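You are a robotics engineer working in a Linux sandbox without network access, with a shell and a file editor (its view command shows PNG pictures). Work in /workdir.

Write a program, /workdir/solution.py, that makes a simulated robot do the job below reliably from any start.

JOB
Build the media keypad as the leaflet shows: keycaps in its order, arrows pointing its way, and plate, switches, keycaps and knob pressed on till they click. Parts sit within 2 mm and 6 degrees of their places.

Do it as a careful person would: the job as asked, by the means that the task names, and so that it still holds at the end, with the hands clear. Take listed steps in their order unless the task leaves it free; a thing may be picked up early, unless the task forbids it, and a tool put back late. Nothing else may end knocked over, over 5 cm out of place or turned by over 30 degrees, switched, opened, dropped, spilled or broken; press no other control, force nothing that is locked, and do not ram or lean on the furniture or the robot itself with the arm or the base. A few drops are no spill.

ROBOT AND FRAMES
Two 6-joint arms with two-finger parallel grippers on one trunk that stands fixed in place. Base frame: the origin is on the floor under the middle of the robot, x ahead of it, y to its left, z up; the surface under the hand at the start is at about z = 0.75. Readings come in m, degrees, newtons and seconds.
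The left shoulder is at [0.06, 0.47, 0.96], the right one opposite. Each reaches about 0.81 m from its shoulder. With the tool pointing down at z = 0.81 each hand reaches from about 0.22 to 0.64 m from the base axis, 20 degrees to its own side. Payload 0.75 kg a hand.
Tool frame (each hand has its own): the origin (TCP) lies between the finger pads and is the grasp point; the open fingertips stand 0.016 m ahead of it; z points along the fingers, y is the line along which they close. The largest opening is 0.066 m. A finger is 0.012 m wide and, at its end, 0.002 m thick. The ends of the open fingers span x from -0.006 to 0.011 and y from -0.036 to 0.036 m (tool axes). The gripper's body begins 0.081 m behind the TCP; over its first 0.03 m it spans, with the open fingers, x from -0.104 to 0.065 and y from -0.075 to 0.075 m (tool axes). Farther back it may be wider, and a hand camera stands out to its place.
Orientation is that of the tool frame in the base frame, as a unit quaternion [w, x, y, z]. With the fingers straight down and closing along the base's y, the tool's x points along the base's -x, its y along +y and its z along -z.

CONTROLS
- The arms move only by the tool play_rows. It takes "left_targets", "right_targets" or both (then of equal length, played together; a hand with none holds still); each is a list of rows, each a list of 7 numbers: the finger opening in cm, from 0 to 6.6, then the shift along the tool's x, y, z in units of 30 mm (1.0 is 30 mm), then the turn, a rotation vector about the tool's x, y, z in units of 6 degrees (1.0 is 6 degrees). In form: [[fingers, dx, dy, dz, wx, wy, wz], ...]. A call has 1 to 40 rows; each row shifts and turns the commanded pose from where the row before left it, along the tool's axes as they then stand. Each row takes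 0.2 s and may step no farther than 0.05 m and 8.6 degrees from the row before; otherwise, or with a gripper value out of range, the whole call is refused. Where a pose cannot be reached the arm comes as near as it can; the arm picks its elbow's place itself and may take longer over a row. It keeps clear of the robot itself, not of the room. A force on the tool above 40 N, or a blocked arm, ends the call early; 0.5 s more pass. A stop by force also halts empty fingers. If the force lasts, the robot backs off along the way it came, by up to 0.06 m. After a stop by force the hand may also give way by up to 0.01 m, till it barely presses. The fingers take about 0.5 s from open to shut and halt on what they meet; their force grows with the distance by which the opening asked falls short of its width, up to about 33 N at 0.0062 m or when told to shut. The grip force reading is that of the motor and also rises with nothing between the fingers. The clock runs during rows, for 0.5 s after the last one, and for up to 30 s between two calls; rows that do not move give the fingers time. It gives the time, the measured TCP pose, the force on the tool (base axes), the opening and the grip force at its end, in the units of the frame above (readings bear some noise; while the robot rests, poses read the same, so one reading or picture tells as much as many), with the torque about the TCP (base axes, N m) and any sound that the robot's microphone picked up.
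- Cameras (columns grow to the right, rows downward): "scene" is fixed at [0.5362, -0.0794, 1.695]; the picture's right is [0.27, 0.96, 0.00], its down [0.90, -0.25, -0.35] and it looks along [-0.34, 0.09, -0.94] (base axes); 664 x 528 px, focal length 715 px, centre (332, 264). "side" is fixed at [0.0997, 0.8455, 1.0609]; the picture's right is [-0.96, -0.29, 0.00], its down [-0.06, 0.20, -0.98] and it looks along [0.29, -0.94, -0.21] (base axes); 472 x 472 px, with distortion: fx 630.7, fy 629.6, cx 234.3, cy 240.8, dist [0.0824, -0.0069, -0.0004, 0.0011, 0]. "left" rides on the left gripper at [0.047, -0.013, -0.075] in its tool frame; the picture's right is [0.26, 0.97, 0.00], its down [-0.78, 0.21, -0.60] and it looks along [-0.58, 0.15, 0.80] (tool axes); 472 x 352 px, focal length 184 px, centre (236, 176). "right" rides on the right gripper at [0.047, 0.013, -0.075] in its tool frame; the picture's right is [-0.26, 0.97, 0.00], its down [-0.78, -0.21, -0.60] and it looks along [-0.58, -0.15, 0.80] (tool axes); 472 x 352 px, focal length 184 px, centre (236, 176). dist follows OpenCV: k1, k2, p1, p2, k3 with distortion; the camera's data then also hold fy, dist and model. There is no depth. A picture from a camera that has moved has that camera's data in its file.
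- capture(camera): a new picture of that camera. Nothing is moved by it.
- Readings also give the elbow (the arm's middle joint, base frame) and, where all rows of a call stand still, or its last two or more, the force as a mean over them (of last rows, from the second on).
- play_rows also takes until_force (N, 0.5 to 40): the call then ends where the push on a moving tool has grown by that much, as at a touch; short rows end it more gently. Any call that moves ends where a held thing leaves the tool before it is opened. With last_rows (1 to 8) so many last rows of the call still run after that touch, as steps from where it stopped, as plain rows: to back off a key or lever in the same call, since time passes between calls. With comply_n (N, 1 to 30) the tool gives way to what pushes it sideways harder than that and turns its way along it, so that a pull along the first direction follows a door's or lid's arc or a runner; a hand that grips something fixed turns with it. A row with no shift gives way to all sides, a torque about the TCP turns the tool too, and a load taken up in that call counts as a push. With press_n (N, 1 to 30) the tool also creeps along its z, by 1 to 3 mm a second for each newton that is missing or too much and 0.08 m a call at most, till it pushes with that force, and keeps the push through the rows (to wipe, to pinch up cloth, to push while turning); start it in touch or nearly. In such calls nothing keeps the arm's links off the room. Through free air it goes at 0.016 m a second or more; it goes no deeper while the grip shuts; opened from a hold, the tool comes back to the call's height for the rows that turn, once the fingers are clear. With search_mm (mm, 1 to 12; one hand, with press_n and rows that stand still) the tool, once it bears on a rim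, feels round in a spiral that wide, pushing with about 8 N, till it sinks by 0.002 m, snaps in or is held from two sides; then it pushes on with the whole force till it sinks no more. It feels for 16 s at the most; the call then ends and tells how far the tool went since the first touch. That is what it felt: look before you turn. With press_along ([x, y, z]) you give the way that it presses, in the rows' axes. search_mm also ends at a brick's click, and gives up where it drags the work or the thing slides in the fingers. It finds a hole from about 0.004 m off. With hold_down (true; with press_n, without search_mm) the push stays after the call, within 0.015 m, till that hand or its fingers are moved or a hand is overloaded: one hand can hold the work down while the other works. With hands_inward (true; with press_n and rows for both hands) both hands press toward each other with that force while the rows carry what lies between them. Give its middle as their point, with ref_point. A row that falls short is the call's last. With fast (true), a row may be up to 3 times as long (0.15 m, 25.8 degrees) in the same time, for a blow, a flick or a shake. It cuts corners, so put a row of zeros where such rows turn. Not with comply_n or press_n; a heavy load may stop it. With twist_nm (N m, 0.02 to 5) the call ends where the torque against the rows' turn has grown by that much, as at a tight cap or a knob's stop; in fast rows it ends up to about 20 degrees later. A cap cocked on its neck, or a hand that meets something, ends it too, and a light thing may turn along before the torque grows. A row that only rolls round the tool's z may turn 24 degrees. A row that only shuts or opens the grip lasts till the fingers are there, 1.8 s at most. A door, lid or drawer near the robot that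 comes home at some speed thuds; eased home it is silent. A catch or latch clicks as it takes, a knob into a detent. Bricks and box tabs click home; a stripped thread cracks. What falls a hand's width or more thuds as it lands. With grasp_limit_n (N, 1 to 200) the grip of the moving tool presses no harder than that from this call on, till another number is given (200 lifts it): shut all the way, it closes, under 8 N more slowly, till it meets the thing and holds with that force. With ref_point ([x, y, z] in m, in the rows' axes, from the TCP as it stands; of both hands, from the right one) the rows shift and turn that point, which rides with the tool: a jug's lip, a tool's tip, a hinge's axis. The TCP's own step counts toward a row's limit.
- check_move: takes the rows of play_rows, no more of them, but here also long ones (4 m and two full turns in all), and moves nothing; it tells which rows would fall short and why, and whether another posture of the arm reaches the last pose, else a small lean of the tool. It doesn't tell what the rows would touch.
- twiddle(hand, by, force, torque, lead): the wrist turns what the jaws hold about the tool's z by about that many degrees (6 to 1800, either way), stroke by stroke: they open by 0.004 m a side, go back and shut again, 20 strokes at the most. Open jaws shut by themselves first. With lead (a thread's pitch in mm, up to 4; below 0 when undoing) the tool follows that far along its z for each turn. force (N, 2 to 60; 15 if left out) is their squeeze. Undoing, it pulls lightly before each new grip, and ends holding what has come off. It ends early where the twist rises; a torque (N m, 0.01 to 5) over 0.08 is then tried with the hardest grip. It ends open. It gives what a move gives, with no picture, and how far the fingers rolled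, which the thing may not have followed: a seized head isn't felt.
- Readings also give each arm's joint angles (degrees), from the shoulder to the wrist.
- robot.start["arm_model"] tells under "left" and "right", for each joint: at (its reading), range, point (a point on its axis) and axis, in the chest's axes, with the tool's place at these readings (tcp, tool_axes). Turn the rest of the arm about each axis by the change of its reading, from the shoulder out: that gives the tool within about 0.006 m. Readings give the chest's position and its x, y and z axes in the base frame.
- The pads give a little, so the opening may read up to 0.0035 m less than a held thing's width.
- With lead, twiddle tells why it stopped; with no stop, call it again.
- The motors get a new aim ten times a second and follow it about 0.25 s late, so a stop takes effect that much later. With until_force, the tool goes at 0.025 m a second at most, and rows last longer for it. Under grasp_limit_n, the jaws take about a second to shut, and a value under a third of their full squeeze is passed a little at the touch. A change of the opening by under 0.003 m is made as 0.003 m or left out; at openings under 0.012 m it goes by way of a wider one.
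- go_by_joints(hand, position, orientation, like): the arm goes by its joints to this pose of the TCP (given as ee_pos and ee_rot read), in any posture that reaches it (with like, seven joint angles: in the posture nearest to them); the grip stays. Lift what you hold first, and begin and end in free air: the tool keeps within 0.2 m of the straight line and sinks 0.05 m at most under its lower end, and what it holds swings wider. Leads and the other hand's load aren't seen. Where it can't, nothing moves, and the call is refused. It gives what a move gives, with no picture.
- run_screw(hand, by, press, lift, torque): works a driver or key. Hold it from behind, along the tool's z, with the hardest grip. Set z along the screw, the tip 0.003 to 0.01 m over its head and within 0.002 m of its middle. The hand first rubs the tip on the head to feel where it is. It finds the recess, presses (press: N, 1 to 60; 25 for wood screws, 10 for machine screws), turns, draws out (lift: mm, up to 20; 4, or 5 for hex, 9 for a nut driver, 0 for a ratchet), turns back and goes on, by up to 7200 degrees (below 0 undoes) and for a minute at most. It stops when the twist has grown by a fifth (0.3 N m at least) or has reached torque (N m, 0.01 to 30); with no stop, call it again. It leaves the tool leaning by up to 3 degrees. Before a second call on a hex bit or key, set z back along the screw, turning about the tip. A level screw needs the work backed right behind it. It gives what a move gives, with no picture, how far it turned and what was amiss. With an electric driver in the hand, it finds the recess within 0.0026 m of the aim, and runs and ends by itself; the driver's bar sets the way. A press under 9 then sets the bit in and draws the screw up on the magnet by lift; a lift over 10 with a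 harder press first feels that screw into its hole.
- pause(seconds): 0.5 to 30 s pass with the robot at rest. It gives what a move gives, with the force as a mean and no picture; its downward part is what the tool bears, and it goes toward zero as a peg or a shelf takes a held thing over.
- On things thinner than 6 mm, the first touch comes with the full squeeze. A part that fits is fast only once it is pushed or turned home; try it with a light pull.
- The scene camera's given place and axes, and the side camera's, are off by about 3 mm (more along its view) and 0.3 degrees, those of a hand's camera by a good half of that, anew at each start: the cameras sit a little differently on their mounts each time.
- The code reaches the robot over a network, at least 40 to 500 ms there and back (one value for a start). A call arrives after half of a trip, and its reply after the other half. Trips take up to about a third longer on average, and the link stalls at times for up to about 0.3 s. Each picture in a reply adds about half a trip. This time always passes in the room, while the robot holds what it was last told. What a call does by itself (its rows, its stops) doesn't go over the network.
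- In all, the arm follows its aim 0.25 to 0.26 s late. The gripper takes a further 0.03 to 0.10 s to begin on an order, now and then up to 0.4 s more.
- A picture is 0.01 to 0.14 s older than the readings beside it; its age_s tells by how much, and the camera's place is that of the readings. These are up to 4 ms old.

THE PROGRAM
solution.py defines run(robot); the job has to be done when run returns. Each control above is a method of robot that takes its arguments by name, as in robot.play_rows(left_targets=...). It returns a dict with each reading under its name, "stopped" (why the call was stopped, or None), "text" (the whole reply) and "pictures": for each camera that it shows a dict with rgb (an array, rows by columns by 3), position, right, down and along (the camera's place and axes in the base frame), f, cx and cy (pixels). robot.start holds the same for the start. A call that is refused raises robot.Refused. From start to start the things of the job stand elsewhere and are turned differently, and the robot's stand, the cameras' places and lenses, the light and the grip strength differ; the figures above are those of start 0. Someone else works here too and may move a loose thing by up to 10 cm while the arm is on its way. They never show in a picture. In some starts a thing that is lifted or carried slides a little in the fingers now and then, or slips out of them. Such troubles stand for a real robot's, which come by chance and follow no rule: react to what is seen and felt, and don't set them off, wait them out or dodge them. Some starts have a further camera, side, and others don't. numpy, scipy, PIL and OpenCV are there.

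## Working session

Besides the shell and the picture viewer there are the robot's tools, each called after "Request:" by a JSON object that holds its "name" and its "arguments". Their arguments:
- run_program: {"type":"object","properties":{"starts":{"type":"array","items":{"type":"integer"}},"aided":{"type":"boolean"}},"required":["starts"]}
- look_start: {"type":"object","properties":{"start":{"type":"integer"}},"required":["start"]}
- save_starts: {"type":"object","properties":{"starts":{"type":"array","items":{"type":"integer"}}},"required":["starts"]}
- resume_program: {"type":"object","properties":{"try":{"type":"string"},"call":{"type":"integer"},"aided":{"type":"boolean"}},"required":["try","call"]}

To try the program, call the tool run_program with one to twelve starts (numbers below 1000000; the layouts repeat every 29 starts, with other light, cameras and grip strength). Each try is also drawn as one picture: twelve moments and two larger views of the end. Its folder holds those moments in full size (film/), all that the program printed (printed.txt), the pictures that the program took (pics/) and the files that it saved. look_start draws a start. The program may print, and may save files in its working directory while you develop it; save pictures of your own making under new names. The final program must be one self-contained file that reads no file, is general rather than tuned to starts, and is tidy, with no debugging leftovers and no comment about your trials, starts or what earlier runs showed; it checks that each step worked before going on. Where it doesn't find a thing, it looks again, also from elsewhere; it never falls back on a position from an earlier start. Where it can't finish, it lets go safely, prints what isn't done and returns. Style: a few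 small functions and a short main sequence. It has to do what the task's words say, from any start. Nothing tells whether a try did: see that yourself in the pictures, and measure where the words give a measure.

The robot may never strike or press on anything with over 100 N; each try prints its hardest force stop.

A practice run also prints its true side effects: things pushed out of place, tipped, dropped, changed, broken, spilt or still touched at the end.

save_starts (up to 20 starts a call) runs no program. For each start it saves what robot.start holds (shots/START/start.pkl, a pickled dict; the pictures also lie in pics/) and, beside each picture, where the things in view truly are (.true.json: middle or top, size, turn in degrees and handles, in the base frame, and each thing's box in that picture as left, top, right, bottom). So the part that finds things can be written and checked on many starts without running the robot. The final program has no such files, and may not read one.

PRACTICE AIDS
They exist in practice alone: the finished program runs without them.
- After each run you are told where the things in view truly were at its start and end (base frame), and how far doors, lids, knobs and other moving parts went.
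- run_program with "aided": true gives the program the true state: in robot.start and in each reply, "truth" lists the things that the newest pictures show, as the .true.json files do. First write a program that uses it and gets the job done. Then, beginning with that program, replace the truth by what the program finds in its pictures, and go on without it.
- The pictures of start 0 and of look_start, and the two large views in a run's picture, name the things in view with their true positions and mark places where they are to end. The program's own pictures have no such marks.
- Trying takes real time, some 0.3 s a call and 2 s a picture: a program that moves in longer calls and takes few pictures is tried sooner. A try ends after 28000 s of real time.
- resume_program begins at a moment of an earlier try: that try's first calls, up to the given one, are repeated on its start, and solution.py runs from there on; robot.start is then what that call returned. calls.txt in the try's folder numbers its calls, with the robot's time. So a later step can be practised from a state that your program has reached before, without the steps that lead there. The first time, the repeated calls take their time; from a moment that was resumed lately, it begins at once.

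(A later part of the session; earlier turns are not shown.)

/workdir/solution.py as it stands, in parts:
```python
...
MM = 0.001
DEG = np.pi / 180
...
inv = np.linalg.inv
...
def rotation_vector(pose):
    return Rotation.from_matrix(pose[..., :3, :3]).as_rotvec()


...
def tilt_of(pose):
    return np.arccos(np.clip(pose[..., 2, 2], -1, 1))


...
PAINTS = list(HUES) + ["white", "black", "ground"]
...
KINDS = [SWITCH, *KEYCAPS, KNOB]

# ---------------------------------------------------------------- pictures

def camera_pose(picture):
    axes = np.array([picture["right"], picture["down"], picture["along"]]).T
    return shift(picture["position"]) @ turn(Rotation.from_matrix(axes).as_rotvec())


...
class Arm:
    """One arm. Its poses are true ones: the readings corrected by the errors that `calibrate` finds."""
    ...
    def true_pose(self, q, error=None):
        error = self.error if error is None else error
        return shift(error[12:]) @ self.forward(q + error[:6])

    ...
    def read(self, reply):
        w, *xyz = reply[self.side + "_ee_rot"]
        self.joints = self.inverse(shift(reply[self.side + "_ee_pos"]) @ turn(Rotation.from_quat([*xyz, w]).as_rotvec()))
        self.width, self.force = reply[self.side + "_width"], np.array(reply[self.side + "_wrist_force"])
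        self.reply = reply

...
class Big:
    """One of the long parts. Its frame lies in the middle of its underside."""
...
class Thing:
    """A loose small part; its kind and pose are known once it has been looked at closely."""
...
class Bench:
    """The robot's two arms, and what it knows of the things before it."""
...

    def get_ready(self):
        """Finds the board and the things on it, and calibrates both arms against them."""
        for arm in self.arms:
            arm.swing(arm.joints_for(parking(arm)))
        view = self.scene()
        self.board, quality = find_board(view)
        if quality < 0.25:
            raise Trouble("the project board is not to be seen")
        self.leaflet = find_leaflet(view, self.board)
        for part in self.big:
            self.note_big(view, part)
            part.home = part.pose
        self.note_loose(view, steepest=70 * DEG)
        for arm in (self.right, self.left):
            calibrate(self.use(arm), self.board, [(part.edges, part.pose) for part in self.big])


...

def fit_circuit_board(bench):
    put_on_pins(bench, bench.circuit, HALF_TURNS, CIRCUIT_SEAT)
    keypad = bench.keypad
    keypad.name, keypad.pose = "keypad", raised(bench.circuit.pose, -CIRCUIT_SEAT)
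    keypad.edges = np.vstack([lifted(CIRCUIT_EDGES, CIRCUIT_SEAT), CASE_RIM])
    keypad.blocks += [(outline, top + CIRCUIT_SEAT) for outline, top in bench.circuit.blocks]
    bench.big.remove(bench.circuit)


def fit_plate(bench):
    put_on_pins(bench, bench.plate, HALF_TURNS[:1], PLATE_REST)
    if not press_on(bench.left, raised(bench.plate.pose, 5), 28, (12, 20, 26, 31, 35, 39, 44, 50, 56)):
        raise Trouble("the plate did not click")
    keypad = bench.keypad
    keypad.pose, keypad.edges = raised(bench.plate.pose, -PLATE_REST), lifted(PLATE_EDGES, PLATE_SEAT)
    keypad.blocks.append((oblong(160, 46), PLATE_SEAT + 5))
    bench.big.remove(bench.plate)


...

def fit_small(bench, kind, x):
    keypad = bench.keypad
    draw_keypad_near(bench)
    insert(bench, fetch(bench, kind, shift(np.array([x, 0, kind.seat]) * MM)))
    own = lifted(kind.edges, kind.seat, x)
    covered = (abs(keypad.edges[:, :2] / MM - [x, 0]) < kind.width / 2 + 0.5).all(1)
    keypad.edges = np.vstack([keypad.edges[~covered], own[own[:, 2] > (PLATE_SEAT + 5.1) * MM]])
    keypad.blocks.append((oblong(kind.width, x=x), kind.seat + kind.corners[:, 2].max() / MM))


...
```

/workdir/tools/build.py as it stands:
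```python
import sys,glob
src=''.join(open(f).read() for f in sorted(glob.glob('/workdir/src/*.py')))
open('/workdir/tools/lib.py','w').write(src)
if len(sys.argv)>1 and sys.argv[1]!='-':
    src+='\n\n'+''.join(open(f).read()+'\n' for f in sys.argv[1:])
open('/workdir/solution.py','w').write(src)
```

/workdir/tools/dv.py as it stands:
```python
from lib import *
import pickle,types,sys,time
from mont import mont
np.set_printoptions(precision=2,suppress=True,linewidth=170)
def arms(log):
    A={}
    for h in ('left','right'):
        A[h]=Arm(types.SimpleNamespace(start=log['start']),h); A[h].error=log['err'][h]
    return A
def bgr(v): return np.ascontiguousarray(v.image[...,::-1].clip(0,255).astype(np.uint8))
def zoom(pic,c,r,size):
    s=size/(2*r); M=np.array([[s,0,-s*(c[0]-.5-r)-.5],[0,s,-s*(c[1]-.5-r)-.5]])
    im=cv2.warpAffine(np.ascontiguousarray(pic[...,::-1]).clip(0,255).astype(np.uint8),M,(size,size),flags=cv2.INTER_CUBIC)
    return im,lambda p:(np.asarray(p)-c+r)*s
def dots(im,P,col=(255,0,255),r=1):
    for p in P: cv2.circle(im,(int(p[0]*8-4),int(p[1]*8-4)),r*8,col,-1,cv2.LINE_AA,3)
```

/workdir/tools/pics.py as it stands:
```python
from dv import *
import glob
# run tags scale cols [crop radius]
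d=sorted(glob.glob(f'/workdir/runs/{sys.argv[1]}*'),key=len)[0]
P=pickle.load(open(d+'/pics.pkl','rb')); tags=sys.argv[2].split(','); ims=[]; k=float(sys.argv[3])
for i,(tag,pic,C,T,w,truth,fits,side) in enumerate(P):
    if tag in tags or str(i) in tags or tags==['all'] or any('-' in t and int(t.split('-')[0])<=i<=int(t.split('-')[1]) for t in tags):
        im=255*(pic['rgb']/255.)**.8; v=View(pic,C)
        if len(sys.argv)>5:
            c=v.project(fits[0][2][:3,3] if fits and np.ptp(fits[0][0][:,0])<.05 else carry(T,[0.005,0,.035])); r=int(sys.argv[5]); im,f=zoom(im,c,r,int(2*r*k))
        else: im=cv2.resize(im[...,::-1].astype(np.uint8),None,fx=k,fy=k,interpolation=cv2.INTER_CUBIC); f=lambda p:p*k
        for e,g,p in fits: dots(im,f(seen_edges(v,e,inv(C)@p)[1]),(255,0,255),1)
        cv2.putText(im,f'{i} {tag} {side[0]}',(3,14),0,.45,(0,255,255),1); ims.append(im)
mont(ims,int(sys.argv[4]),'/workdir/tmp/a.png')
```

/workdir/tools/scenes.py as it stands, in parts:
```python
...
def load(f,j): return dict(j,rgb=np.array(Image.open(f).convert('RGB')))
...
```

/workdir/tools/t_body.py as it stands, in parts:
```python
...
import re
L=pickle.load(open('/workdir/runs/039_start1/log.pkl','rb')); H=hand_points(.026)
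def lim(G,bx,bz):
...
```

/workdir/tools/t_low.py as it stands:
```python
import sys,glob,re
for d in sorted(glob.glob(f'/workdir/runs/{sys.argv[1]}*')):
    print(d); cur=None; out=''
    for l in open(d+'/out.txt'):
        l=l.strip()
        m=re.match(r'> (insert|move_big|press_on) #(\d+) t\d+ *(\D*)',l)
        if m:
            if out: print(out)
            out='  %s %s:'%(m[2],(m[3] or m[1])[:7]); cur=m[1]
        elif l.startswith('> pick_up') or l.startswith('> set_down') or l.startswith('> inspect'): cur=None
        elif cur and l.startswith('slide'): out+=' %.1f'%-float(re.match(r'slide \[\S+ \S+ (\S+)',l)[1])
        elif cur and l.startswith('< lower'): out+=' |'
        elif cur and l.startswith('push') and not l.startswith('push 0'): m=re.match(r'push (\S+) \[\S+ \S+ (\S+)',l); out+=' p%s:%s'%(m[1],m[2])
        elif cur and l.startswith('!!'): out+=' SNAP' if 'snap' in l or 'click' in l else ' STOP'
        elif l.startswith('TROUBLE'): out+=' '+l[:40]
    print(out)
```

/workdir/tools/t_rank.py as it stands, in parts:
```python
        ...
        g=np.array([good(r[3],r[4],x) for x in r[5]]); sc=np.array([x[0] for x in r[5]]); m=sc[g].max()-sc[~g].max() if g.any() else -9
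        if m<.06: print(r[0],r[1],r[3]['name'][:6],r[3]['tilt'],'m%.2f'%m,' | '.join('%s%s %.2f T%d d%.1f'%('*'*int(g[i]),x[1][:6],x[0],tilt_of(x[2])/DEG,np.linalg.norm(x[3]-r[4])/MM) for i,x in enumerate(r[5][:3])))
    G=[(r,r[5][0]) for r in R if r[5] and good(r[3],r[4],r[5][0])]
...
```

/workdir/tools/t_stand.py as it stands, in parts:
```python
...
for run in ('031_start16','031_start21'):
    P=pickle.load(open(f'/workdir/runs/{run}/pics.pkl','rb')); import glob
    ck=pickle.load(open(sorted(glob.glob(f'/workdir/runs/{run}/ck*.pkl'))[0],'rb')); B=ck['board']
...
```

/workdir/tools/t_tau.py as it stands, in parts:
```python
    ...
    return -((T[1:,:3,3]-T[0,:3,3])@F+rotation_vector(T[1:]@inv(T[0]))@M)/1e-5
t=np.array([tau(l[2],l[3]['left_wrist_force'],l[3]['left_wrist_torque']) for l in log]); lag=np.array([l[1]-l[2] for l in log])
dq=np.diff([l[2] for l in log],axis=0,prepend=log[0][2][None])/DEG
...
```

```bash
cd /workdir && cat > exp/trace.py <<'EOF'
import pickle, sys, time, traceback, functools
np.set_printoptions(precision=2, suppress=True, linewidth=200)
OUT = open('out.txt', 'w', buffering=1); DEPTH = [0]; PICS = []; MOVES = []; STATE = dict(troubles=0, cap=2600, most=9, tag='')
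class Enough(Exception): pass
def say(*a): print(' ' * DEPTH[0], *a, file=OUT)
def fmt(T): return '[%s]' % ' '.join('%.1f' % v for v in np.r_[T[:3, 3] / MM, rotation_vector(T) / DEG])
def brief(v):
    if isinstance(v, (Kind, Big)): return v.name
    if isinstance(v, Arm): return v.side
    if isinstance(v, Thing): return 'Thing(%s %s%s)' % (v.kind and v.kind.name, (v.point / MM).round(), '' if v.pose is None else ' T%d' % (tilt_of(v.pose) / DEG))
    if isinstance(v, np.ndarray): return fmt(v) if v.shape == (4, 4) else str(v.shape)
    if isinstance(v, float): return '%.3f' % v
    if isinstance(v, tuple): return ' '.join(map(brief, v))
    return '' if isinstance(v, (Bench, View, Relief, list)) else str(v)
class Spy:
    def __init__(s, robot): s.r = robot; s.n = 0; s.t = 0; s.truth = None; s.start = robot.start; s.Refused = robot.Refused
    def __getattr__(s, name):
        def call(**k):
            if s.n > STATE['cap'] or STATE['troubles'] > STATE['most']: raise Enough('enough')
            try: r = getattr(s.r, name)(**k)
            except s.Refused as e: s.n += 1; say('!! refused', name, str(e)[:150]); raise
            s.n += 1; s.t = r.get('time', s.t)
            if name == 'capture':
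                s.truth = r.get('truth'); s.pic = r['pictures'][k['camera']]
                if k['camera'] == 'scene': PICS.append(('scene', s.pic, camera_pose(s.pic), None, None, s.truth, [], 'scene'))
            odd = [l for l in r['text'].split('\n') if 'heard' in l or 'short' in l]
            if odd or r.get('stopped'): say('!!', s.n, odd, r.get('stopped'), r.get('left_wrist_force'))
            return r
        return call
def traced(name, owner=None):
    f = getattr(owner, name) if owner else globals()[name]
    @functools.wraps(f)
    def g(*a, **k):
        say('>', name, '#%d t%.0f' % (SPY.n, SPY.t), brief(tuple(x for x in a if not isinstance(x, np.ndarray)))); DEPTH[0] += 1; STATE['tag'] = name
        if name in CHECKPOINTS: checkpoint(a[0])
        try: r = f(*a, **k)
        except Trouble as e:
            if not hasattr(e, 'said'): say('TROUBLE', e); print('#%d' % SPY.n, e); e.said = 1; STATE['troubles'] += 1
            raise
        finally: DEPTH[0] -= 1
        if r is not None: say('<', name, brief(r))
        elif name == 'inspect': say('<', brief(a[1]), a[1] in a[0].loose)
        elif name == 'survey': say('<', ' '.join(str((t.point[:2] / MM).round()) + PAINTS[np.argmax(t.paints[:-1])][:3] for t in a[0].loose))
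        return r
    setattr(owner, name, g) if owner else globals().__setitem__(name, g)
CHECKPOINTS = ('fit_small', 'fit_plate', 'fit_circuit_board')
def checkpoint(b):
    idx = lambda k: KINDS.index(k) if k else None
    pickle.dump(dict(arms=[{k: v for k, v in vars(a).items() if k not in ('robot', 'part')} for a in b.arms], board=b.board, leaflet=b.leaflet,
        parts=[vars(p) for p in (b.circuit, b.plate, b.keypad)], big=[p.name for p in b.big], loose=[(t.point, t.paints, idx(t.kind), t.pose) for t in b.loose]), open('ck%d.pkl' % SPY.n, 'wb'))
def restore(robot, name):
    S = pickle.load(open('/workdir/runs/' + name, 'rb')); b = Bench.__new__(Bench); b.robot = robot
    b.arms = b.left, b.right = Arm.__new__(Arm), Arm.__new__(Arm)
    for a, d in zip(b.arms, S['arms']): vars(a).update(d); a.robot = robot; a.part = None; a.read(robot.start)
    b.board, b.leaflet = S['board'], S['leaflet']; parts = b.circuit, b.plate, b.keypad = [Big(**d) for d in S['parts']]; b.big = [p for p in parts if p.name in S['big']]
    b.loose = [Thing(p, q, None if k is None else KINDS[k], T) for p, q, k, T in S['loose']]
    return b
for n in '''inspect look_over_table pick_up set_down choose_grasp choose_any_grasp move_into_the_open make_room measure_big find_big lay_down move_big put_on_pins
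 press_on lower fit_circuit_board fit_plate insert fit_small calibrate recover free_hands clear_keypad tip_off'''.split():
    if n in globals(): traced(n)
traced('survey', Bench); traced('get_ready', Bench)
locate_ = locate
def locate(view, edges, guess, spread, frame=None):
    pose, q = locate_(view, edges, guess, spread, frame); who = sys._getframe(1).f_code.co_name
    say(who, 'pic%d q%.2f' % (len(PICS) - 1, q), fmt(inv(guess) @ pose)); PICS[-1][6].append((edges, guess, pose))
    return pose, q
readings_ = readings
def readings(views, *a):
    r = readings_(views, *a); s = sorted(r, key=lambda x: -x[0]); say('pic%d' % (len(PICS) - 1), ' | '.join('%s %.2f T%d' % (k.name[:6], s, tilt_of(p) / DEG) for s, k, p in s[:5]))
    if r: PICS[-1][6].append((s[0][1].edges, s[0][2], s[0][2]))
    return r
look_ = Arm.look
def look(a):
    v = look_(a); PICS.append((STATE.get('tag'), SPY.pic, v.pose, a.pose, a.width, SPY.truth, [], a.side)); return v
Arm.look = look
slide_ = Arm.slide
def slide(a, goal, step=15 * MM):
    slide_(a, goal, step)
    if step < 4 * MM: say('slide', fmt(inv(goal) @ a.pose), 'F', a.force)
Arm.slide = slide
settle_ = Arm.settle
def settle(a, goal, *r):
    n = SPY.n; settle_(a, goal, *r); say('settle', SPY.n - n, fmt(inv(goal) @ a.pose))
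Arm.settle = settle
push_ = Arm.push
def push(a, rest, force, rows=4):
    push_(a, rest, force, rows); say('push', force, fmt(inv(a.true_pose(rest)) @ a.pose), 'F', a.force)
Arm.push = push
grip_ = Arm.set_grip
def set_grip(a, width, **k):
    grip_(a, width, **k)
    if width == 0: say('width', a.width)
Arm.set_grip = set_grip
main_ = run
def run(robot):
    global SPY
    SPY = Spy(robot)
    try: globals().get('main', main_)(SPY)
    except (Trouble, Enough) as e: print('GAVE UP', e)
    except Exception: say(traceback.format_exc()); print(traceback.format_exc().strip().split('\n')[-1])
    say('end #%d t%.0f cpu %.0f pics %d' % (SPY.n, SPY.t, time.process_time(), len(PICS))); print('end #%d' % SPY.n)
    pickle.dump(PICS, open('pics.pkl', 'wb'))
EOF
python3 tools/build.py exp/trace.py && python3 -c "import ast;ast.parse(open('solution.py').read())"
```

```text
(no output)
```

Request:
{"name": "run_program", "arguments": {"starts": [7], "aided": true}}

```text
start 7: the program ran to its end; ended at 1689 s after 929 calls; force stops 0; side effects: none; picture: runs/040_start7/film.png
truly, at the start (base frame, m): keypad case middle [0.435, 0.08, 0.774], turned 15.0 degrees; keypad circuit board middle [0.485, 0.255, 0.779], turned -90.0 degrees; switch plate middle [0.395, 0.255, 0.771], turned -90.0 degrees; key switch middle [0.483, 0.008, 0.768], turned 9.0 degrees; key switch middle [0.429, -0.207, 0.768], turned 143.0 degrees; key switch middle [0.476, -0.167, 0.768], turned 74.0 degrees; key switch middle [0.511, -0.041, 0.768], turned 164.0 degrees; key switch middle [0.42, -0.014, 0.768], turned 117.0 degrees; keycap middle [0.56, -0.099, 0.754], turned 0.0 degrees; keycap middle [0.46, -0.103, 0.765], turned -54.0 degrees; keycap middle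 [0.532, 0.009, 0.765], turned 21.0 degrees; keycap middle [0.497, -0.265, 0.754], turned -58.0 degrees; keycap middle [0.343, -0.085, 0.765], turned 69.0 degrees; knurled knob middle [0.385, -0.221, 0.769], turned 117.0 degrees; project board middle [0.44, 0.06, 0.759], turned -90.0 degrees; precision screwdriver middle [0.673, -0.222, 0.756], turned -6.0 degrees
truly, at the end (base frame, m): keypad case middle [0.408, 0.095, 0.774], turned -134.0 degrees; keypad circuit board middle [0.407, 0.095, 0.79], turned -134.0 degrees; switch plate middle [0.408, 0.095, 0.784], turned -134.0 degrees; key switch middle [0.406, 0.093, 0.789], turned -134.0 degrees; key switch middle [0.445, 0.134, 0.789], turned -133.0 degrees; key switch middle [0.432, 0.12, 0.789], turned 136.0 degrees; key switch middle [0.392, 0.079, 0.789], turned -44.0 degrees; key switch middle [0.419, 0.106, 0.789], turned -134.0 degrees; keycap middle [0.445, 0.134, 0.797], turned -135.0 degrees; keycap middle [0.432, 0.12, 0.797], turned -135.0 degrees; keycap middle [0.419, 0.106, 0.797], turned -135.0 degrees; keycap middle [0.406, 0.093, 0.797], turned -134.0 degrees; keycap middle [0.392, 0.079, 0.797], turned -45.0 degrees; knurled knob middle [0.371, 0.057, 0.796], turned 25.0 degrees; ruler middle [0.357, 0.577, 0.751], turned -89.0 degrees; steel parts dish middle [0.471, 0.446, 0.771], turned 0.0 degrees
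end #929
```

View /workdir/runs/040_start7/film.png

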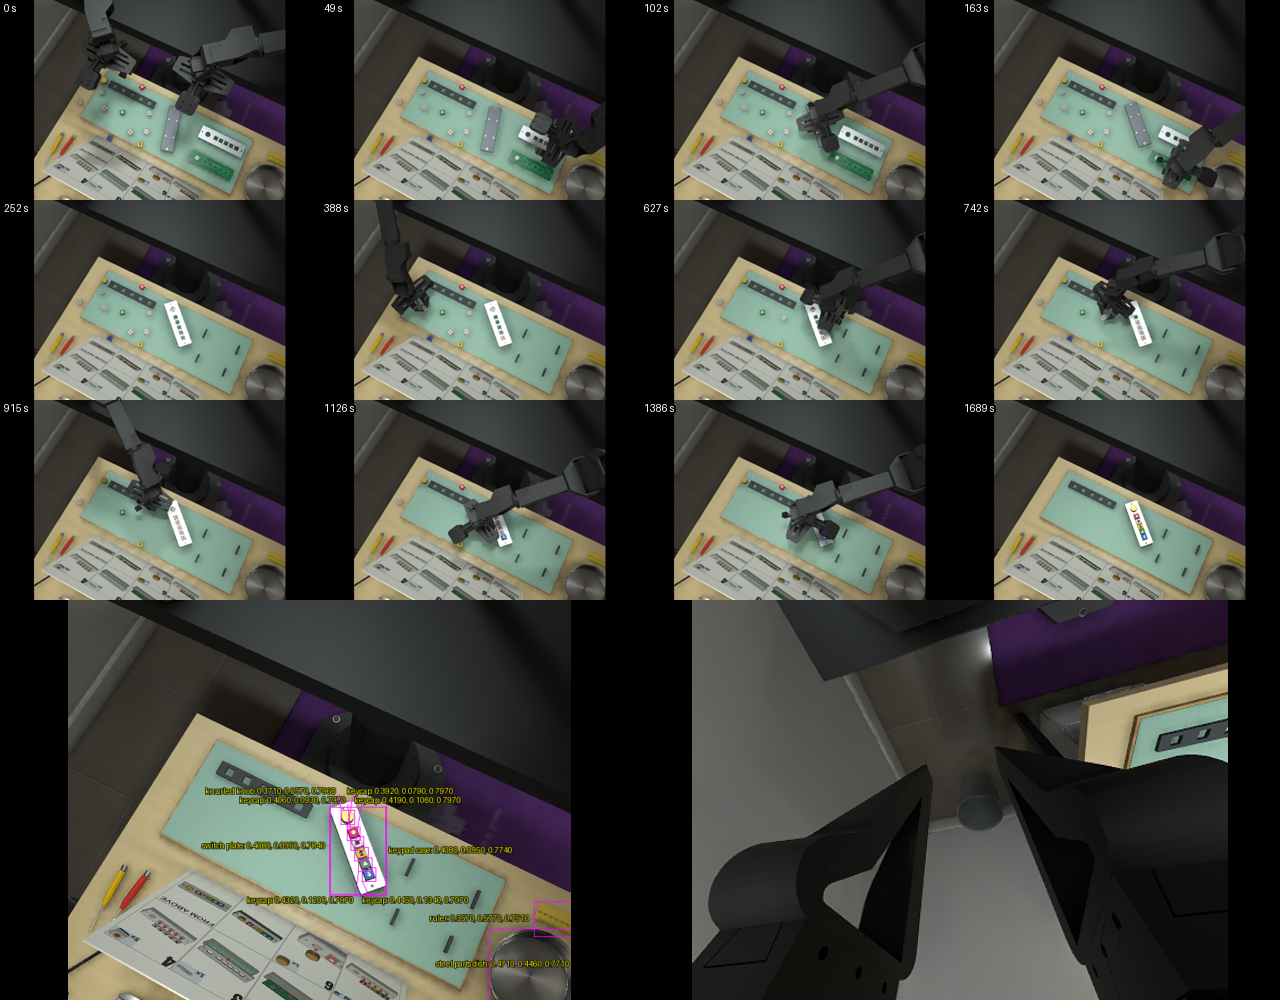

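```bash
cd /workdir; python3 tools/t_low.py 040; grep -v "slide\|settle\|push" runs/040_start7/out.txt | cut -c1-170 | sed -n 1,400p | grep -v "lower\|width\|line_up\|measure_held" | awk 'NR<45 || /inspect|set_down|TROUB|choose|room|open|end|!! ref/' | tail -150
```

```text
/workdir/runs/040_start7
  45 case: -1.8 2.1 7.4 | 5.5 10.9 | 2.1 1.4 |
  84 circuit: 0.6 1.3 0.5 |
  111 plate k: -0.3 0.4 1.5 |
  136 left : 1.3 p12:0.1 p20:0.4 p26:1.0 SNAP p31:1.4
  199 insert: -0.3 1.5 | p12:0.3 SNAP p17:1.0
  256 insert: -0.2 1.7 | SNAP p12:0.9
  313 insert: 0.7 1.9 | p12:0.5 SNAP p17:1.7
  374 insert: 1.4 1.7 | SNAP p12:0.9
  452 insert: 1.0 2.7 | SNAP p12:1.2
  564 insert: -0.1 1.4 | p14:0.2 p20:0.5 SNAP p26:1.5
  630 insert: 0.5 0.7 | p14:0.3 p20:0.8 SNAP p26:1.6
  687 insert: -0.9 1.1 | p14:0.3 p20:0.5 SNAP p26:1.5
  775 insert: 0.8 1.0 | p14:0.1 p20:0.3 p26:0.5 SNAP p32:1.3
  838 insert: -1.6 1.9 | p14:2.3 p20:2.5 p26:2.6 p32:2.8 SNAP
  902 insert: -0.2 1.0 | p14:0.2 p20:0.8 p26:1.2 p32:5.2
  916 left : 1.9 p14:0.0 p20:0.1 p26:0.2 p32:0.4 SNAP p38:1.4
 > get_ready #0 t0 
  > calibrate #3 t4 right 
  > calibrate #25 t44 left 
 > fit_circuit_board #45 t71 
  > put_on_pins #45 t71  circuit board 19.200
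   > move_big #45 t71  case
    > measure_big #45 t71  case
     measure_big pic1 q0.84 [-1.2 -1.2 0.1 0.1 -0.3 1.0]
     measure_big pic1 q0.84 [1.2 1.2 0.1 -0.1 0.2 1.0]
    > lay_down #53 t88  case 6
     lay_down pic2 q0.82 [0.3 -0.4 -0.1 -0.1 0.1 -0.1]
     lay_down pic3 q0.82 [0.0 0.0 0.0 -0.0 0.0 -0.0]
     lay_down pic4 q0.83 [-0.0 -0.0 -0.0 -0.0 0.0 -0.0]
   > move_big #84 t144  circuit board case 5.800
    > measure_big #84 t144  case
     measure_big pic5 q0.86 [-0.2 0.2 0.7 0.0 0.4 0.4]
     measure_big pic5 q0.86 [0.2 -0.2 0.7 -0.0 -0.4 0.4]
    > measure_big #87 t147  circuit board
     measure_big pic6 q0.65 [-1.0 0.6 -0.7 0.0 0.2 -0.1]
     measure_big pic6 q0.47 [-4.9 -0.6 -0.8 -0.1 -0.2 -0.1]
    > lay_down #97 t164  circuit board 5.800
     lay_down pic7 q0.70 [-0.0 0.4 0.2 0.6 -0.2 0.0]
   > measure_big #108 t182  circuit board
    measure_big pic8 q0.59 [0.8 -0.3 0.2 -0.2 -0.3 -0.0]
    measure_big pic8 q0.42 [-1.8 0.4 0.3 0.1 -0.0 0.0]
 > fit_plate #111 t184 
  > put_on_pins #111 t184  plate 21.500
   > move_big #111 t184  plate keypad 3.500
    > measure_big #111 t184  keypad
     measure_big pic9 q0.58 [-0.4 -0.4 0.0 0.1 0.8 -0.2]
     measure_big pic9 q0.43 [0.4 0.2 2.2 -0.0 -0.3 -0.2]
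    > measure_big #114 t192  plate
     measure_big pic10 q0.77 [-0.7 0.1 0.3 -0.1 -0.0 -0.1]
     measure_big pic10 q0.49 [-5.6 -0.2 0.1 0.0 0.1 -0.1]
    > lay_down #123 t208  plate 3.500
     lay_down pic11 q0.79 [0.2 -0.4 -0.1 -0.5 -0.1 -0.1]
   > measure_big #133 t224  plate
    measure_big pic12 q0.75 [-0.8 0.4 -0.2 -0.1 -0.4 0.2]
    measure_big pic12 q0.48 [0.7 -0.4 0.1 0.1 0.5 0.2]
  > press_on #136 t226 left 28 12 20 26 31 35 39 44 50 56
   !! 146 ['heard: snap'] None [-0.7, 1.0, 26.5]
  < press_on True
 > fit_small #148 t247  switch -54.100
  > inspect #148 t247  Thing(None [ 501. -262.  756.])
  > inspect #156 t262  Thing(None [ 433. -204.  767.])
  > choose_grasp #162 t272  Thing(switch [ 433. -204.  768.] T0) 0
  < choose_grasp right [-2.5 0.0 20.7 0.0 155.0 0.0] 0.835
  > set_down #173 t290  right
  < set_down Thing(switch [365. 153. 769.])
  > inspect #181 t307  Thing(switch [365. 153. 769.])
  > choose_grasp #189 t324  Thing(switch [365. 156. 768.] T0) 3
  < choose_grasp left [0.0 3.5 23.8 -127.3 127.3 0.0] 0.072
  > inspect #212 t360  Thing(None [ 479. -165.  767.])
  > choose_grasp #220 t375  Thing(switch [ 480. -164.  768.] T0) 0
  < choose_grasp right [6.9 0.0 19.1 -0.0 -165.0 -0.0] 0.399
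  > set_down #230 t390  right
  < set_down Thing(switch [425.  27. 769.])
  > inspect #238 t404  Thing(switch [425.  27. 769.])
  > choose_grasp #246 t421  Thing(switch [426.  28. 768.] T0) 3
  < choose_grasp left [0.0 3.5 23.8 -127.3 127.3 0.0] 3.370
  > inspect #269 t458  Thing(None [422. -10. 767.])
  > choose_grasp #277 t473  Thing(switch [423. -11. 768.] T0) 0
  < choose_grasp left [1.3 -0.0 20.9 -177.3 0.0 31.3] 2.292
  > set_down #289 t497  left
  < set_down Thing(switch [365. 153. 769.])
  > inspect #297 t514  Thing(switch [365. 153. 769.])
  > choose_grasp #303 t522  Thing(switch [366. 154. 768.] T0) 3
  < choose_grasp left [3.5 0.0 23.8 0.0 180.0 0.0] 0.072
  > inspect #329 t568  Thing(None [513. -39. 767.])
  > inspect #334 t578  Thing(None [486.  11. 767.])
  > choose_grasp #342 t596  Thing(switch [486.  12. 768.] T0) 0
  < choose_grasp left [-8.9 0.0 17.8 175.7 -0.0 39.0] 1.669
  > set_down #352 t615  left
  < set_down Thing(switch [365. 165. 769.])
  > inspect #359 t632  Thing(switch [365. 165. 769.])
  > choose_grasp #365 t640  Thing(switch [365. 164. 768.] T0) 3
  < choose_grasp left [3.5 0.0 23.8 0.0 180.0 0.0] 0.070
  > inspect #389 t680  Thing(None [347. -81. 767.])
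  > inspect #400 t702  Thing(None [ 501. -262.  756.])
  > inspect #406 t714  Thing(None [447. -21. 767.])
  > choose_grasp #412 t724  Thing(switch [448. -21. 768.] T0) 0
  < choose_grasp left [-0.0 -8.9 17.8 -113.4 -113.4 -25.1] 1.838
  > set_down #428 t757  left
  < set_down Thing(switch [365. 165. 769.])
  > inspect #436 t774  Thing(switch [365. 165. 769.])
  > choose_grasp #442 t782  Thing(switch [365. 164. 768.] T0) 3
  < choose_grasp left [3.5 0.0 23.8 0.0 180.0 0.0] 0.071
  > inspect #465 t820  Thing(None [564. -95. 756.])
  > choose_grasp #473 t836  Thing(blue keycap [564. -94. 755.] T179) 0
  < choose_grasp right [-9.9 0.0 -8.5 0.0 25.0 0.0] 5.263
  > set_down #484 t852  right
  < set_down Thing(blue keycap [ 370. -156.  770.])
  > inspect #493 t873  Thing(blue keycap [ 370. -156.  770.])
  > choose_grasp #499 t884  Thing(blue keycap [ 371. -156.  770.] T124) 3
  < choose_grasp right [-16.4 0.0 5.2 0.0 80.0 0.0] 1.006
  > set_down #508 t899  right
  < set_down Thing(blue keycap [407. -20. 770.])
  > inspect #519 t924  Thing(blue keycap [407. -20. 770.])
  > choose_grasp #528 t938  Thing(blue keycap [406. -21. 770.] T100) 6
  < choose_grasp left [-15.1 0.0 16.5 0.0 125.0 0.0] 2.777
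  > set_down #540 t962  left
  < set_down Thing(blue keycap [365. 165. 768.])
  > inspect #547 t979  Thing(blue keycap [365. 165. 768.])
  > choose_grasp #553 t988  Thing(blue keycap [361. 165. 766.] T0) 9
  < choose_grasp left [3.5 0.0 18.0 0.0 180.0 0.0] 0.072
  > inspect #581 t1037  Thing(None [467. -99. 767.])
  > choose_grasp #589 t1055  Thing(green keycap [ 463. -100.  766.] T0) 0
  < choose_grasp right [-0.0 -0.8 20.9 -119.3 119.3 15.7] 0.458
  > set_down #601 t1076  right
  < set_down Thing(green keycap [443.  52. 768.])
  > inspect #611 t1094  Thing(green keycap [443.  52. 768.])
  > choose_grasp #619 t1111  Thing(green keycap [442.  53. 766.] T0) 3
  < choose_grasp left [3.5 0.0 18.0 0.0 180.0 0.0] 2.521
  > inspect #645 t1155  Thing(None [536.  12. 767.])
  > choose_grasp #651 t1165  Thing(yellow keycap [535.  13. 766.] T0) 0
  < choose_grasp left [0.0 11.0 16.6 110.4 -110.4 29.6] 2.437
  > set_down #662 t1187  left
  < set_down Thing(yellow keycap [365. 129. 767.])
  > inspect #671 t1210  Thing(yellow keycap [365. 129. 767.])
  > choose_grasp #677 t1218  Thing(yellow keycap [364. 129. 766.] T1) 3
  < choose_grasp left [3.5 0.0 18.0 0.0 180.0 0.0] 1.364
  > choose_grasp #701 t1264  Thing(white keycap [ 501. -261.  755.] T179) 0
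  < choose_grasp right [-7.6 0.0 -10.0 61.6 -0.0 169.1] 2.241
  > set_down #714 t1288  right
  < set_down Thing(white keycap [ 370. -156.  770.])
  > inspect #722 t1306  Thing(white keycap [ 370. -156.  770.])
  > choose_grasp #734 t1324  Thing(white keycap [ 371. -155.  770.] T101) 3
  < choose_grasp right [-14.5 0.0 12.0 0.0 105.0 0.0] 1.175
  > set_down #746 t1346  right
  < set_down Thing(white keycap [443.  52. 769.])
  > inspect #754 t1363  Thing(white keycap [443.  52. 769.])
  > choose_grasp #762 t1380  Thing(white keycap [444.  49. 766.] T0) 6
  < choose_grasp left [-3.5 0.0 18.0 -180.0 0.0 0.0] 3.530
  > inspect #793 t1433  Thing(None [347. -80. 767.])
  > choose_grasp #801 t1448  Thing(red keycap [347. -82. 766.] T0) 0
  < choose_grasp left [0.0 9.9 17.5 113.4 -113.4 25.1] 2.047
  > set_down #814 t1477  left
  < set_down Thing(red keycap [365. 129. 767.])
  > inspect #822 t1493  Thing(red keycap [365. 129. 767.])
  > choose_grasp #828 t1501  Thing(red keycap [365. 129. 766.] T0) 3
  < choose_grasp left [0.0 3.5 18.0 -127.3 127.3 0.0] 0.351
  > inspect #856 t1549  Thing(None [ 388. -219.  767.])
  > choose_grasp #864 t1564  Thing(knob [ 389. -218.  769.] T0) 0
  < choose_grasp right [1.5 5.4 19.7 104.6 -136.3 9.2] 0.191
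  > set_down #875 t1581  right
  < set_down Thing(knob [413.  21. 771.])
  > inspect #883 t1599  Thing(knob [413.  21. 771.])
  > choose_grasp #891 t1616  Thing(knob [413.  25. 769.] T1) 3
  < choose_grasp left [-0.9 3.4 20.0 -142.8 109.6 0.0] 2.393
```

```bash
cd /workdir && tail -32 runs/040_start7/out.txt | cut -c1-170; ls -la --time-style=full-iso runs/040_start7 | head -30; nproc; uptime
```

```text
  < choose_grasp left [-0.9 3.4 20.0 -142.8 109.6 0.0] 2.393
  > pick_up #891 t1616  left Thing(knob [413.  25. 769.] T1)
   reach_for pic130 q0.47 [0.4 -0.2 -0.0 0.4 0.7 -0.2]
   settle 3 [0.5 0.1 -0.4 -0.0 0.1 -0.1]
   slide [-0.7 -0.1 -0.5 0.2 -0.2 0.2] F [ 1.9 -3.6  2.8]
   width 0.0206
   measure_held pic131 q0.59 [0.2 0.5 0.0 -3.7 -0.7 0.2]
  > insert #902 t1635 
   measure_held pic132 q0.45 [0.0 -0.0 -0.5 -0.4 -0.3 0.1]
   line_up pic132 q0.56 [-0.1 0.5 -0.2 0.2 0.0 -0.6]
   > lower #906 t1645 left 12
    settle 1 [0.4 -0.2 0.4 0.2 -0.2 0.0]
    slide [-1.3 -1.2 0.2 0.4 0.3 0.5] F [ 0.6 -0.2  2.3]
    slide [-0.5 -1.4 -1.0 0.2 0.1 0.2] F [-4.3  4.2  5.4]
   < lower 0.087
   push 14 [0.1 0.5 0.2 -0.1 0.3 0.3] F [ 2.1 -3.2 13.1]
   push 20 [0.2 0.5 0.8 -0.1 0.7 0.6] F [-1.6 -1.2 16.2]
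   push 26 [0.1 0.2 1.2 -0.1 1.3 1.0] F [-5.   3.7 19. ]
   push 32 [0.9 -0.4 5.2 0.1 1.5 1.2] F [-2.7 -0.4 21.3]
   push 0 [0.8 -0.1 3.5 0.4 0.4 0.3] F [-1.5  2.2 -3.5]
   > press_on #916 t1666 left 12 14 20 26 32 38 46
    settle 1 [0.5 0.2 -0.5 0.1 0.2 0.1]
    slide [0.8 0.5 -1.9 -0.1 0.2 0.1] F [ 5.9 -7.4  7.9]
    push 14 [-0.0 0.3 0.0 -0.1 -0.0 -0.0] F [ 2.1 -0.7 12.1]
    push 20 [0.0 0.3 0.1 -0.1 -0.0 -0.0] F [ 0.7 -0.9 16.6]
    push 26 [-0.1 0.3 0.2 -0.1 -0.1 -0.0] F [ 1.4  0.  22.5]
    push 32 [-0.1 0.3 0.4 -0.1 -0.3 -0.2] F [ 4.2 -5.5 27.8]
    !! 925 ['heard: snap'] None [5.5, -4.3, 33.3]
    push 38 [0.0 -0.0 1.4 -0.0 -0.3 -0.3] F [ 5.5 -4.3 33.3]
    push 0 [0.5 0.2 0.7 0.2 -0.2 -0.1] F [-5.7  8.6 -1.6]
   < press_on True
 end #929 t1689 cpu 76 pics 133
total 70836
drwxr-xr-x  4 agent agent     4096 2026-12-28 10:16:54.472556842 +0000 .
drwxr-xr-x 67 agent agent     4096 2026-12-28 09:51:38.028492881 +0000 ..
-rw-r--r--  1 agent agent    20823 1970-01-01 00:00:00.000000000 +0000 calls.txt
-rw-r--r--  1 agent agent   168039 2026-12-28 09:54:16.124272219 +0000 ck111.pkl
-rw-r--r--  1 agent agent   134307 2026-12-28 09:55:25.717884836 +0000 ck148.pkl
-rw-r--r--  1 agent agent   143365 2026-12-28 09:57:06.847628970 +0000 ck212.pkl
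-rw-r--r--  1 agent agent   152084 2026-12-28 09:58:27.583834557 +0000 ck269.pkl
-rw-r--r--  1 agent agent   160822 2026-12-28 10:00:02.495289753 +0000 ck329.pkl
-rw-r--r--  1 agent agent   169429 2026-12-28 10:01:38.949515402 +0000 ck389.pkl
-rw-r--r--  1 agent agent   118246 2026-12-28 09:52:36.678525780 +0000 ck45.pkl
-rw-r--r--  1 agent agent   178293 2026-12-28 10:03:26.687324492 +0000 ck465.pkl
-rw-r--r--  1 agent agent   185766 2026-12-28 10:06:36.367658462 +0000 ck581.pkl
-rw-r--r--  1 agent agent   192205 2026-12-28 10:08:16.545577775 +0000 ck645.pkl
-rw-r--r--  1 agent agent   199683 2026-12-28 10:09:58.519435542 +0000 ck701.pkl
-rw-r--r--  1 agent agent   206182 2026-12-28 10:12:36.003723353 +0000 ck793.pkl
-rw-r--r--  1 agent agent   212832 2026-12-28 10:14:17.229031855 +0000 ck856.pkl
drwxr-xr-x  2 agent agent     4096 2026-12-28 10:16:54.392556839 +0000 film
-rw-r--r--  1 agent agent  1145487 1970-01-01 00:00:00.000000000 +0000 film.png
-rw-r--r--  1 agent agent    30064 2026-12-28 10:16:21.654024811 +0000 out.txt
drwxr-xr-x  2 agent agent    12288 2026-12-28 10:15:29.163087007 +0000 pics
-rw-r--r--  1 agent agent 68957593 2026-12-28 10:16:21.672555459 +0000 pics.pkl
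-rw-r--r--  1 agent agent        9 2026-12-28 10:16:21.654024811 +0000 printed.txt
-rw-r--r--  1 agent agent    87145 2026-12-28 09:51:38.031217092 +0000 solution.py
2
 10:17:28 up  6:00,  0 users,  load average: 0.00, 0.02, 0.16
```

```bash
cd /workdir && for d in runs/031* runs/03[2-9]*; do echo $d $(stat -c %y $d/solution.py | cut -c12-19) $(stat -c %y $d/out.txt | cut -c12-19) $(tail -1 $d/out.txt | cut -c1-60); done; head -60 runs/040_start7/calls.txt
```

```text
runs/031_start1 07:19:36 08:24:50 end #2647 t3660 cpu 277 pics 697
runs/031_start16 07:19:12 07:39:58 end #686 t973 cpu 47 pics 104
runs/031_start19 07:19:36 07:42:39 end #658 t986 cpu 48 pics 97
runs/031_start21 07:19:11 07:45:04 end #843 t1370 cpu 59 pics 132
runs/031_start4 07:19:13 07:20:54 end #83 t97 cpu 4 pics 5
runs/031_start7 07:19:13 08:36:19 end #2279 t3724 cpu 161 pics 348
runs/032_start7 08:42:15 08:44:15 end #39 t132 cpu 4 pics 11
runs/033_start7 08:44:54 08:49:08 end #142 t289 cpu 10 pics 38
runs/034_start8 08:54:41 08:59:08 after 320 exact rows [ 3.05 -2.75 8.65 0.1 -0.64 -0.77 -0
runs/035_start21 09:01:13
runs/036_start7 09:14:17 09:15:37 end #44 t138 cpu 4 pics 14
runs/037_start7 09:16:08 09:17:50 end #47 t135 cpu 3 pics 16
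runs/038_start21 09:21:35
runs/039_start1 09:46:48
1 2.1 s go_by_joints
2 4.4 s go_by_joints
3 4.8 s capture
4 13.0 s go_by_joints
5 13.4 s capture
6 15.8 s go_by_joints
7 16.2 s capture
8 19.2 s go_by_joints
9 19.6 s capture
10 21.4 s go_by_joints
11 21.8 s capture
12 24.4 s go_by_joints
13 24.9 s capture
14 27.1 s go_by_joints
15 27.5 s capture
16 29.8 s go_by_joints
17 30.2 s capture
18 32.9 s go_by_joints
19 33.4 s capture
20 35.3 s go_by_joints
21 35.7 s capture
22 38.3 s go_by_joints
23 38.7 s capture
24 43.0 s play_rows
25 44.1 s go_by_joints
26 46.1 s go_by_joints
27 46.5 s capture
28 48.9 s go_by_joints
29 49.3 s capture
30 52.3 s go_by_joints
31 52.7 s capture
32 54.5 s go_by_joints
33 55.0 s capture
34 57.6 s go_by_joints
35 58.1 s capture
36 60.1 s go_by_joints
37 60.5 s capture
38 62.8 s go_by_joints
39 63.2 s capture
40 65.9 s go_by_joints
41 66.3 s capture
42 68.3 s go_by_joints
43 68.7 s capture
44 71.4 s go_by_joints
45 71.8 s capture
46 77.6 s play_rows
47 78.7 s go_by_joints
48 79.1 s capture
49 81.1 s play_rows
50 83.2 s play_rows
51 84.8 s play_rows
52 86.5 s play_rows
53 88.1 s play_rows
54 94.9 s play_rows
55 96.1 s go_by_joints
56 97.2 s play_rows
57 97.7 s capture
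58 99.8 s play_rows
59 101.7 s play_rows
60 103.6 s play_rowsstat: cannot statx 'runs/035_start21/out.txt': No such file or directory
tail: cannot open 'runs/035_start21/out.txt' for reading: No such file or directory
stat: cannot statx 'runs/038_start21/out.txt': No such file or directory
tail: cannot open 'runs/038_start21/out.txt' for reading: No such file or directory
stat: cannot statx 'runs/039_start1/out.txt': No such file or directory
tail: cannot open 'runs/039_start1/out.txt' for reading: No such file or directory
```

```bash
cd /workdir && sed -n 5,50p runs/040_start7/out.txt | cut -c1-170; cd tools && python3 pics.py 040 1-4 1.3 2
```

```text
  > put_on_pins #45 t71  circuit board 19.200
   > move_big #45 t71  case
    > measure_big #45 t71  case
     measure_big pic1 q0.84 [-1.2 -1.2 0.1 0.1 -0.3 1.0]
     measure_big pic1 q0.84 [1.2 1.2 0.1 -0.1 0.2 1.0]
    settle 1 [-0.5 -0.1 1.2 -0.2 0.2 -0.1]
    slide [-0.2 -0.3 1.8 0.7 -0.5 0.5] F [-12.6  11.4   2.1]
    width 0.0456
    > lay_down #53 t88  case 6
     lay_down pic2 q0.82 [0.3 -0.4 -0.1 -0.1 0.1 -0.1]
     > lower #57 t97 left 6
      settle 5 [0.0 0.9 2.0 -0.2 -0.2 -0.2]
      slide [1.0 -1.1 -2.1 0.4 0.1 -0.1] F [ 6.1 -7.6 -8.1]
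      slide [-0.4 -1.1 -7.4 0.5 0.2 0.0] F [-7.5  7.2 -4. ]
     < lower 6.428
     lay_down pic3 q0.82 [0.0 0.0 0.0 -0.0 0.0 -0.0]
     > lower #66 t112 left 6
      settle 5 [-0.8 0.4 -0.7 0.1 -0.3 0.2]
      slide [-0.3 -0.9 -5.5 0.4 -0.2 0.1] F [-5.1  6.4 -5.5]
      slide [-0.3 -4.1 -10.9 1.2 -0.1 0.0] F [-4.3  4.5 -3.2]
     < lower 9.874
     lay_down pic4 q0.83 [-0.0 -0.0 -0.0 -0.0 0.0 -0.0]
     > lower #75 t128 left 6
      settle 5 [0.2 -0.8 -0.8 0.4 0.1 -0.2]
      slide [0.4 -1.0 -2.1 0.4 0.2 0.3] F [-8.1  8.2 -3.1]
      slide [-0.3 0.3 -1.4 -0.0 -0.1 -0.2] F [-10.2  11.9  -1.3]
     < lower 0.422
   > move_big #84 t144  circuit board case 5.800
    > measure_big #84 t144  case
     measure_big pic5 q0.86 [-0.2 0.2 0.7 0.0 0.4 0.4]
     measure_big pic5 q0.86 [0.2 -0.2 0.7 -0.0 -0.4 0.4]
    > measure_big #87 t147  circuit board
     measure_big pic6 q0.65 [-1.0 0.6 -0.7 0.0 0.2 -0.1]
     measure_big pic6 q0.47 [-4.9 -0.6 -0.8 -0.1 -0.2 -0.1]
    settle 3 [0.4 -0.4 -0.3 -0.0 -0.1 0.6]
    slide [0.9 -0.4 -0.6 -0.2 0.0 -0.0] F [ 1.9 -1.5  3.3]
    width 0.0389
    > lay_down #97 t164  circuit board 5.800
     lay_down pic7 q0.70 [-0.0 0.4 0.2 0.6 -0.2 0.0]
     > lower #101 t169 left 5.800
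      settle 3 [0.0 -0.0 -0.3 0.4 -0.1 -0.2]
      slide [-0.1 -0.7 -1.3 0.1 0.0 0.1] F [-6.2  6.5  2. ]
      slide [0.2 0.0 -0.5 -0.1 0.1 0.1] F [ 2.3 -3.   4.7]
     < lower -0.461
   > measure_big #108 t182  circuit board
    measure_big pic8 q0.59 [0.8 -0.3 0.2 -0.2 -0.3 -0.0]
```

View /workdir/tmp/a.png

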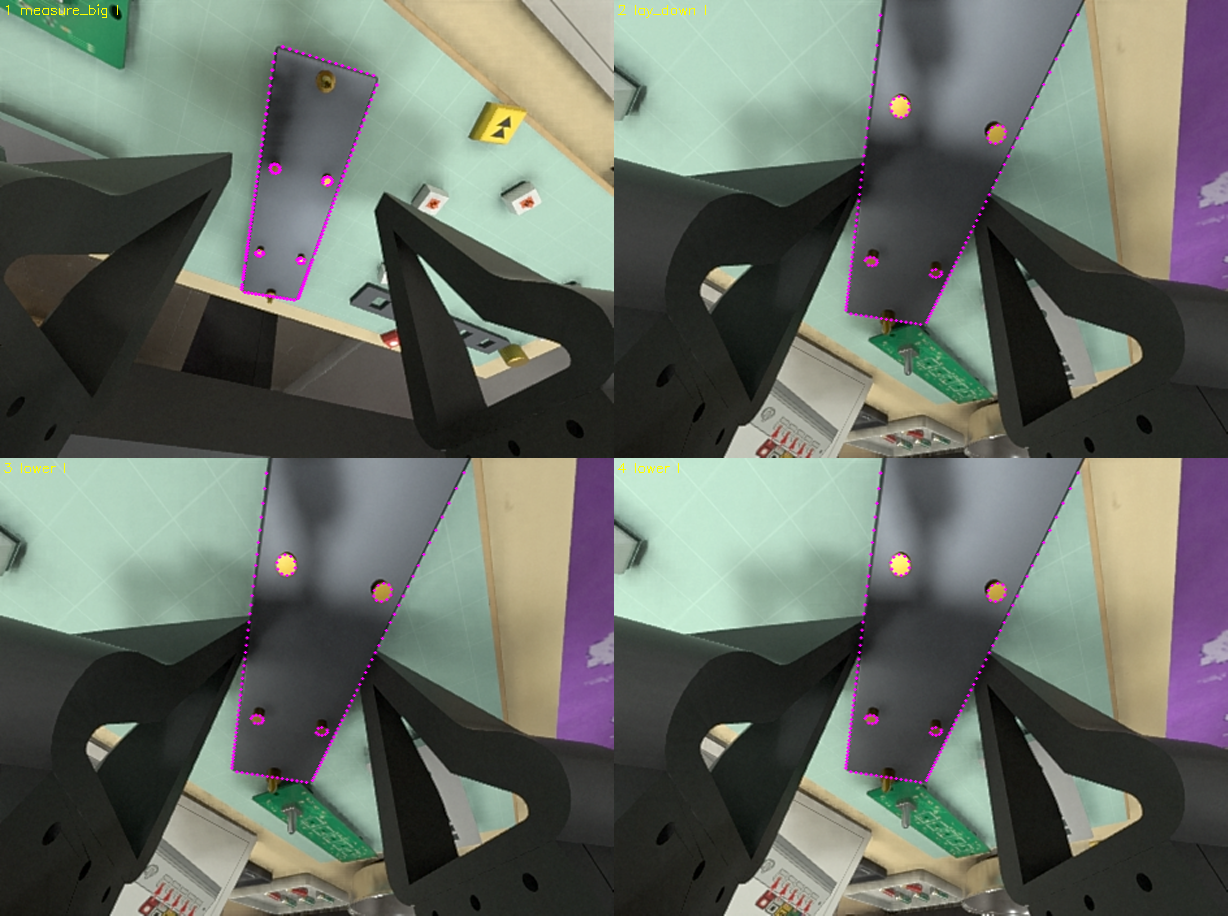

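```bash
cd /workdir && grep -n -i "left the\|leaves\|slip\|thud\|no longer\|not in the" runs/0[2-3]*/out.txt | cut -c1-220 | head -40
```

```text
runs/027_start8/out.txt:13:   TROUBLE the circuit board is no longer where it was
runs/027_start8/out.txt:31:    raise Trouble(f"the {part.name} is no longer where it was")
runs/027_start8/out.txt:32:<run_path>.Trouble: the circuit board is no longer where it was
runs/029_start19/out.txt:63:   TROUBLE the switch is not in the left hand as it should be
runs/031_start1/out.txt:1532:   !! 1947 [] stopped in row 2 (left hand): the held thing left the tool; the commanded pose is now the measured one [1.7, -2.4, 0.8]
runs/031_start1/out.txt:1533:   TROUBLE the white keycap is not in the left hand as it should be
runs/031_start1/out.txt:1786:   TROUBLE the knob is not in the left hand as it should be
runs/031_start19/out.txt:239:   TROUBLE the switch is not in the left hand as it should be
runs/031_start19/out.txt:341:   TROUBLE the switch is not in the left hand as it should be
runs/031_start19/out.txt:356:   TROUBLE the switch is not in the left hand as it should be
runs/031_start19/out.txt:371:   TROUBLE the switch is not in the left hand as it should be
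runs/031_start21/out.txt:475:   TROUBLE the white keycap is not in the left hand as it should be
runs/031_start4/out.txt:28:   !! 78 [] stopped in row 1 (left hand): the held thing left the tool; the commanded pose is now the measured one [-1.6, 1.1, -0.8]
runs/031_start4/out.txt:29:   TROUBLE the plate is not in the left hand as it should be
runs/031_start7/out.txt:28:   !! 73 [] stopped in row 4 (left hand): the held thing left the tool; the commanded pose is now the measured one [-2.2, 1.2, 0.3]
runs/031_start7/out.txt:29:   TROUBLE the left hand was stopped on its way: stopped in row 4 (left hand): the held thing left the tool; the commanded pose is now the measured one
runs/031_start7/out.txt:1038:   TROUBLE the switch is not in the left hand as it should be
runs/031_start7/out.txt:1389:   TROUBLE the white keycap is not in the left hand as it should be
runs/031_start7/out.txt:1713:   TROUBLE the white keycap is not in the left hand as it should be
runs/032_start7/out.txt:26:  TROUBLE the white keycap is no longer where it was
runs/036_start7/out.txt:33:  TROUBLE the blue keycap is no longer where it was
```

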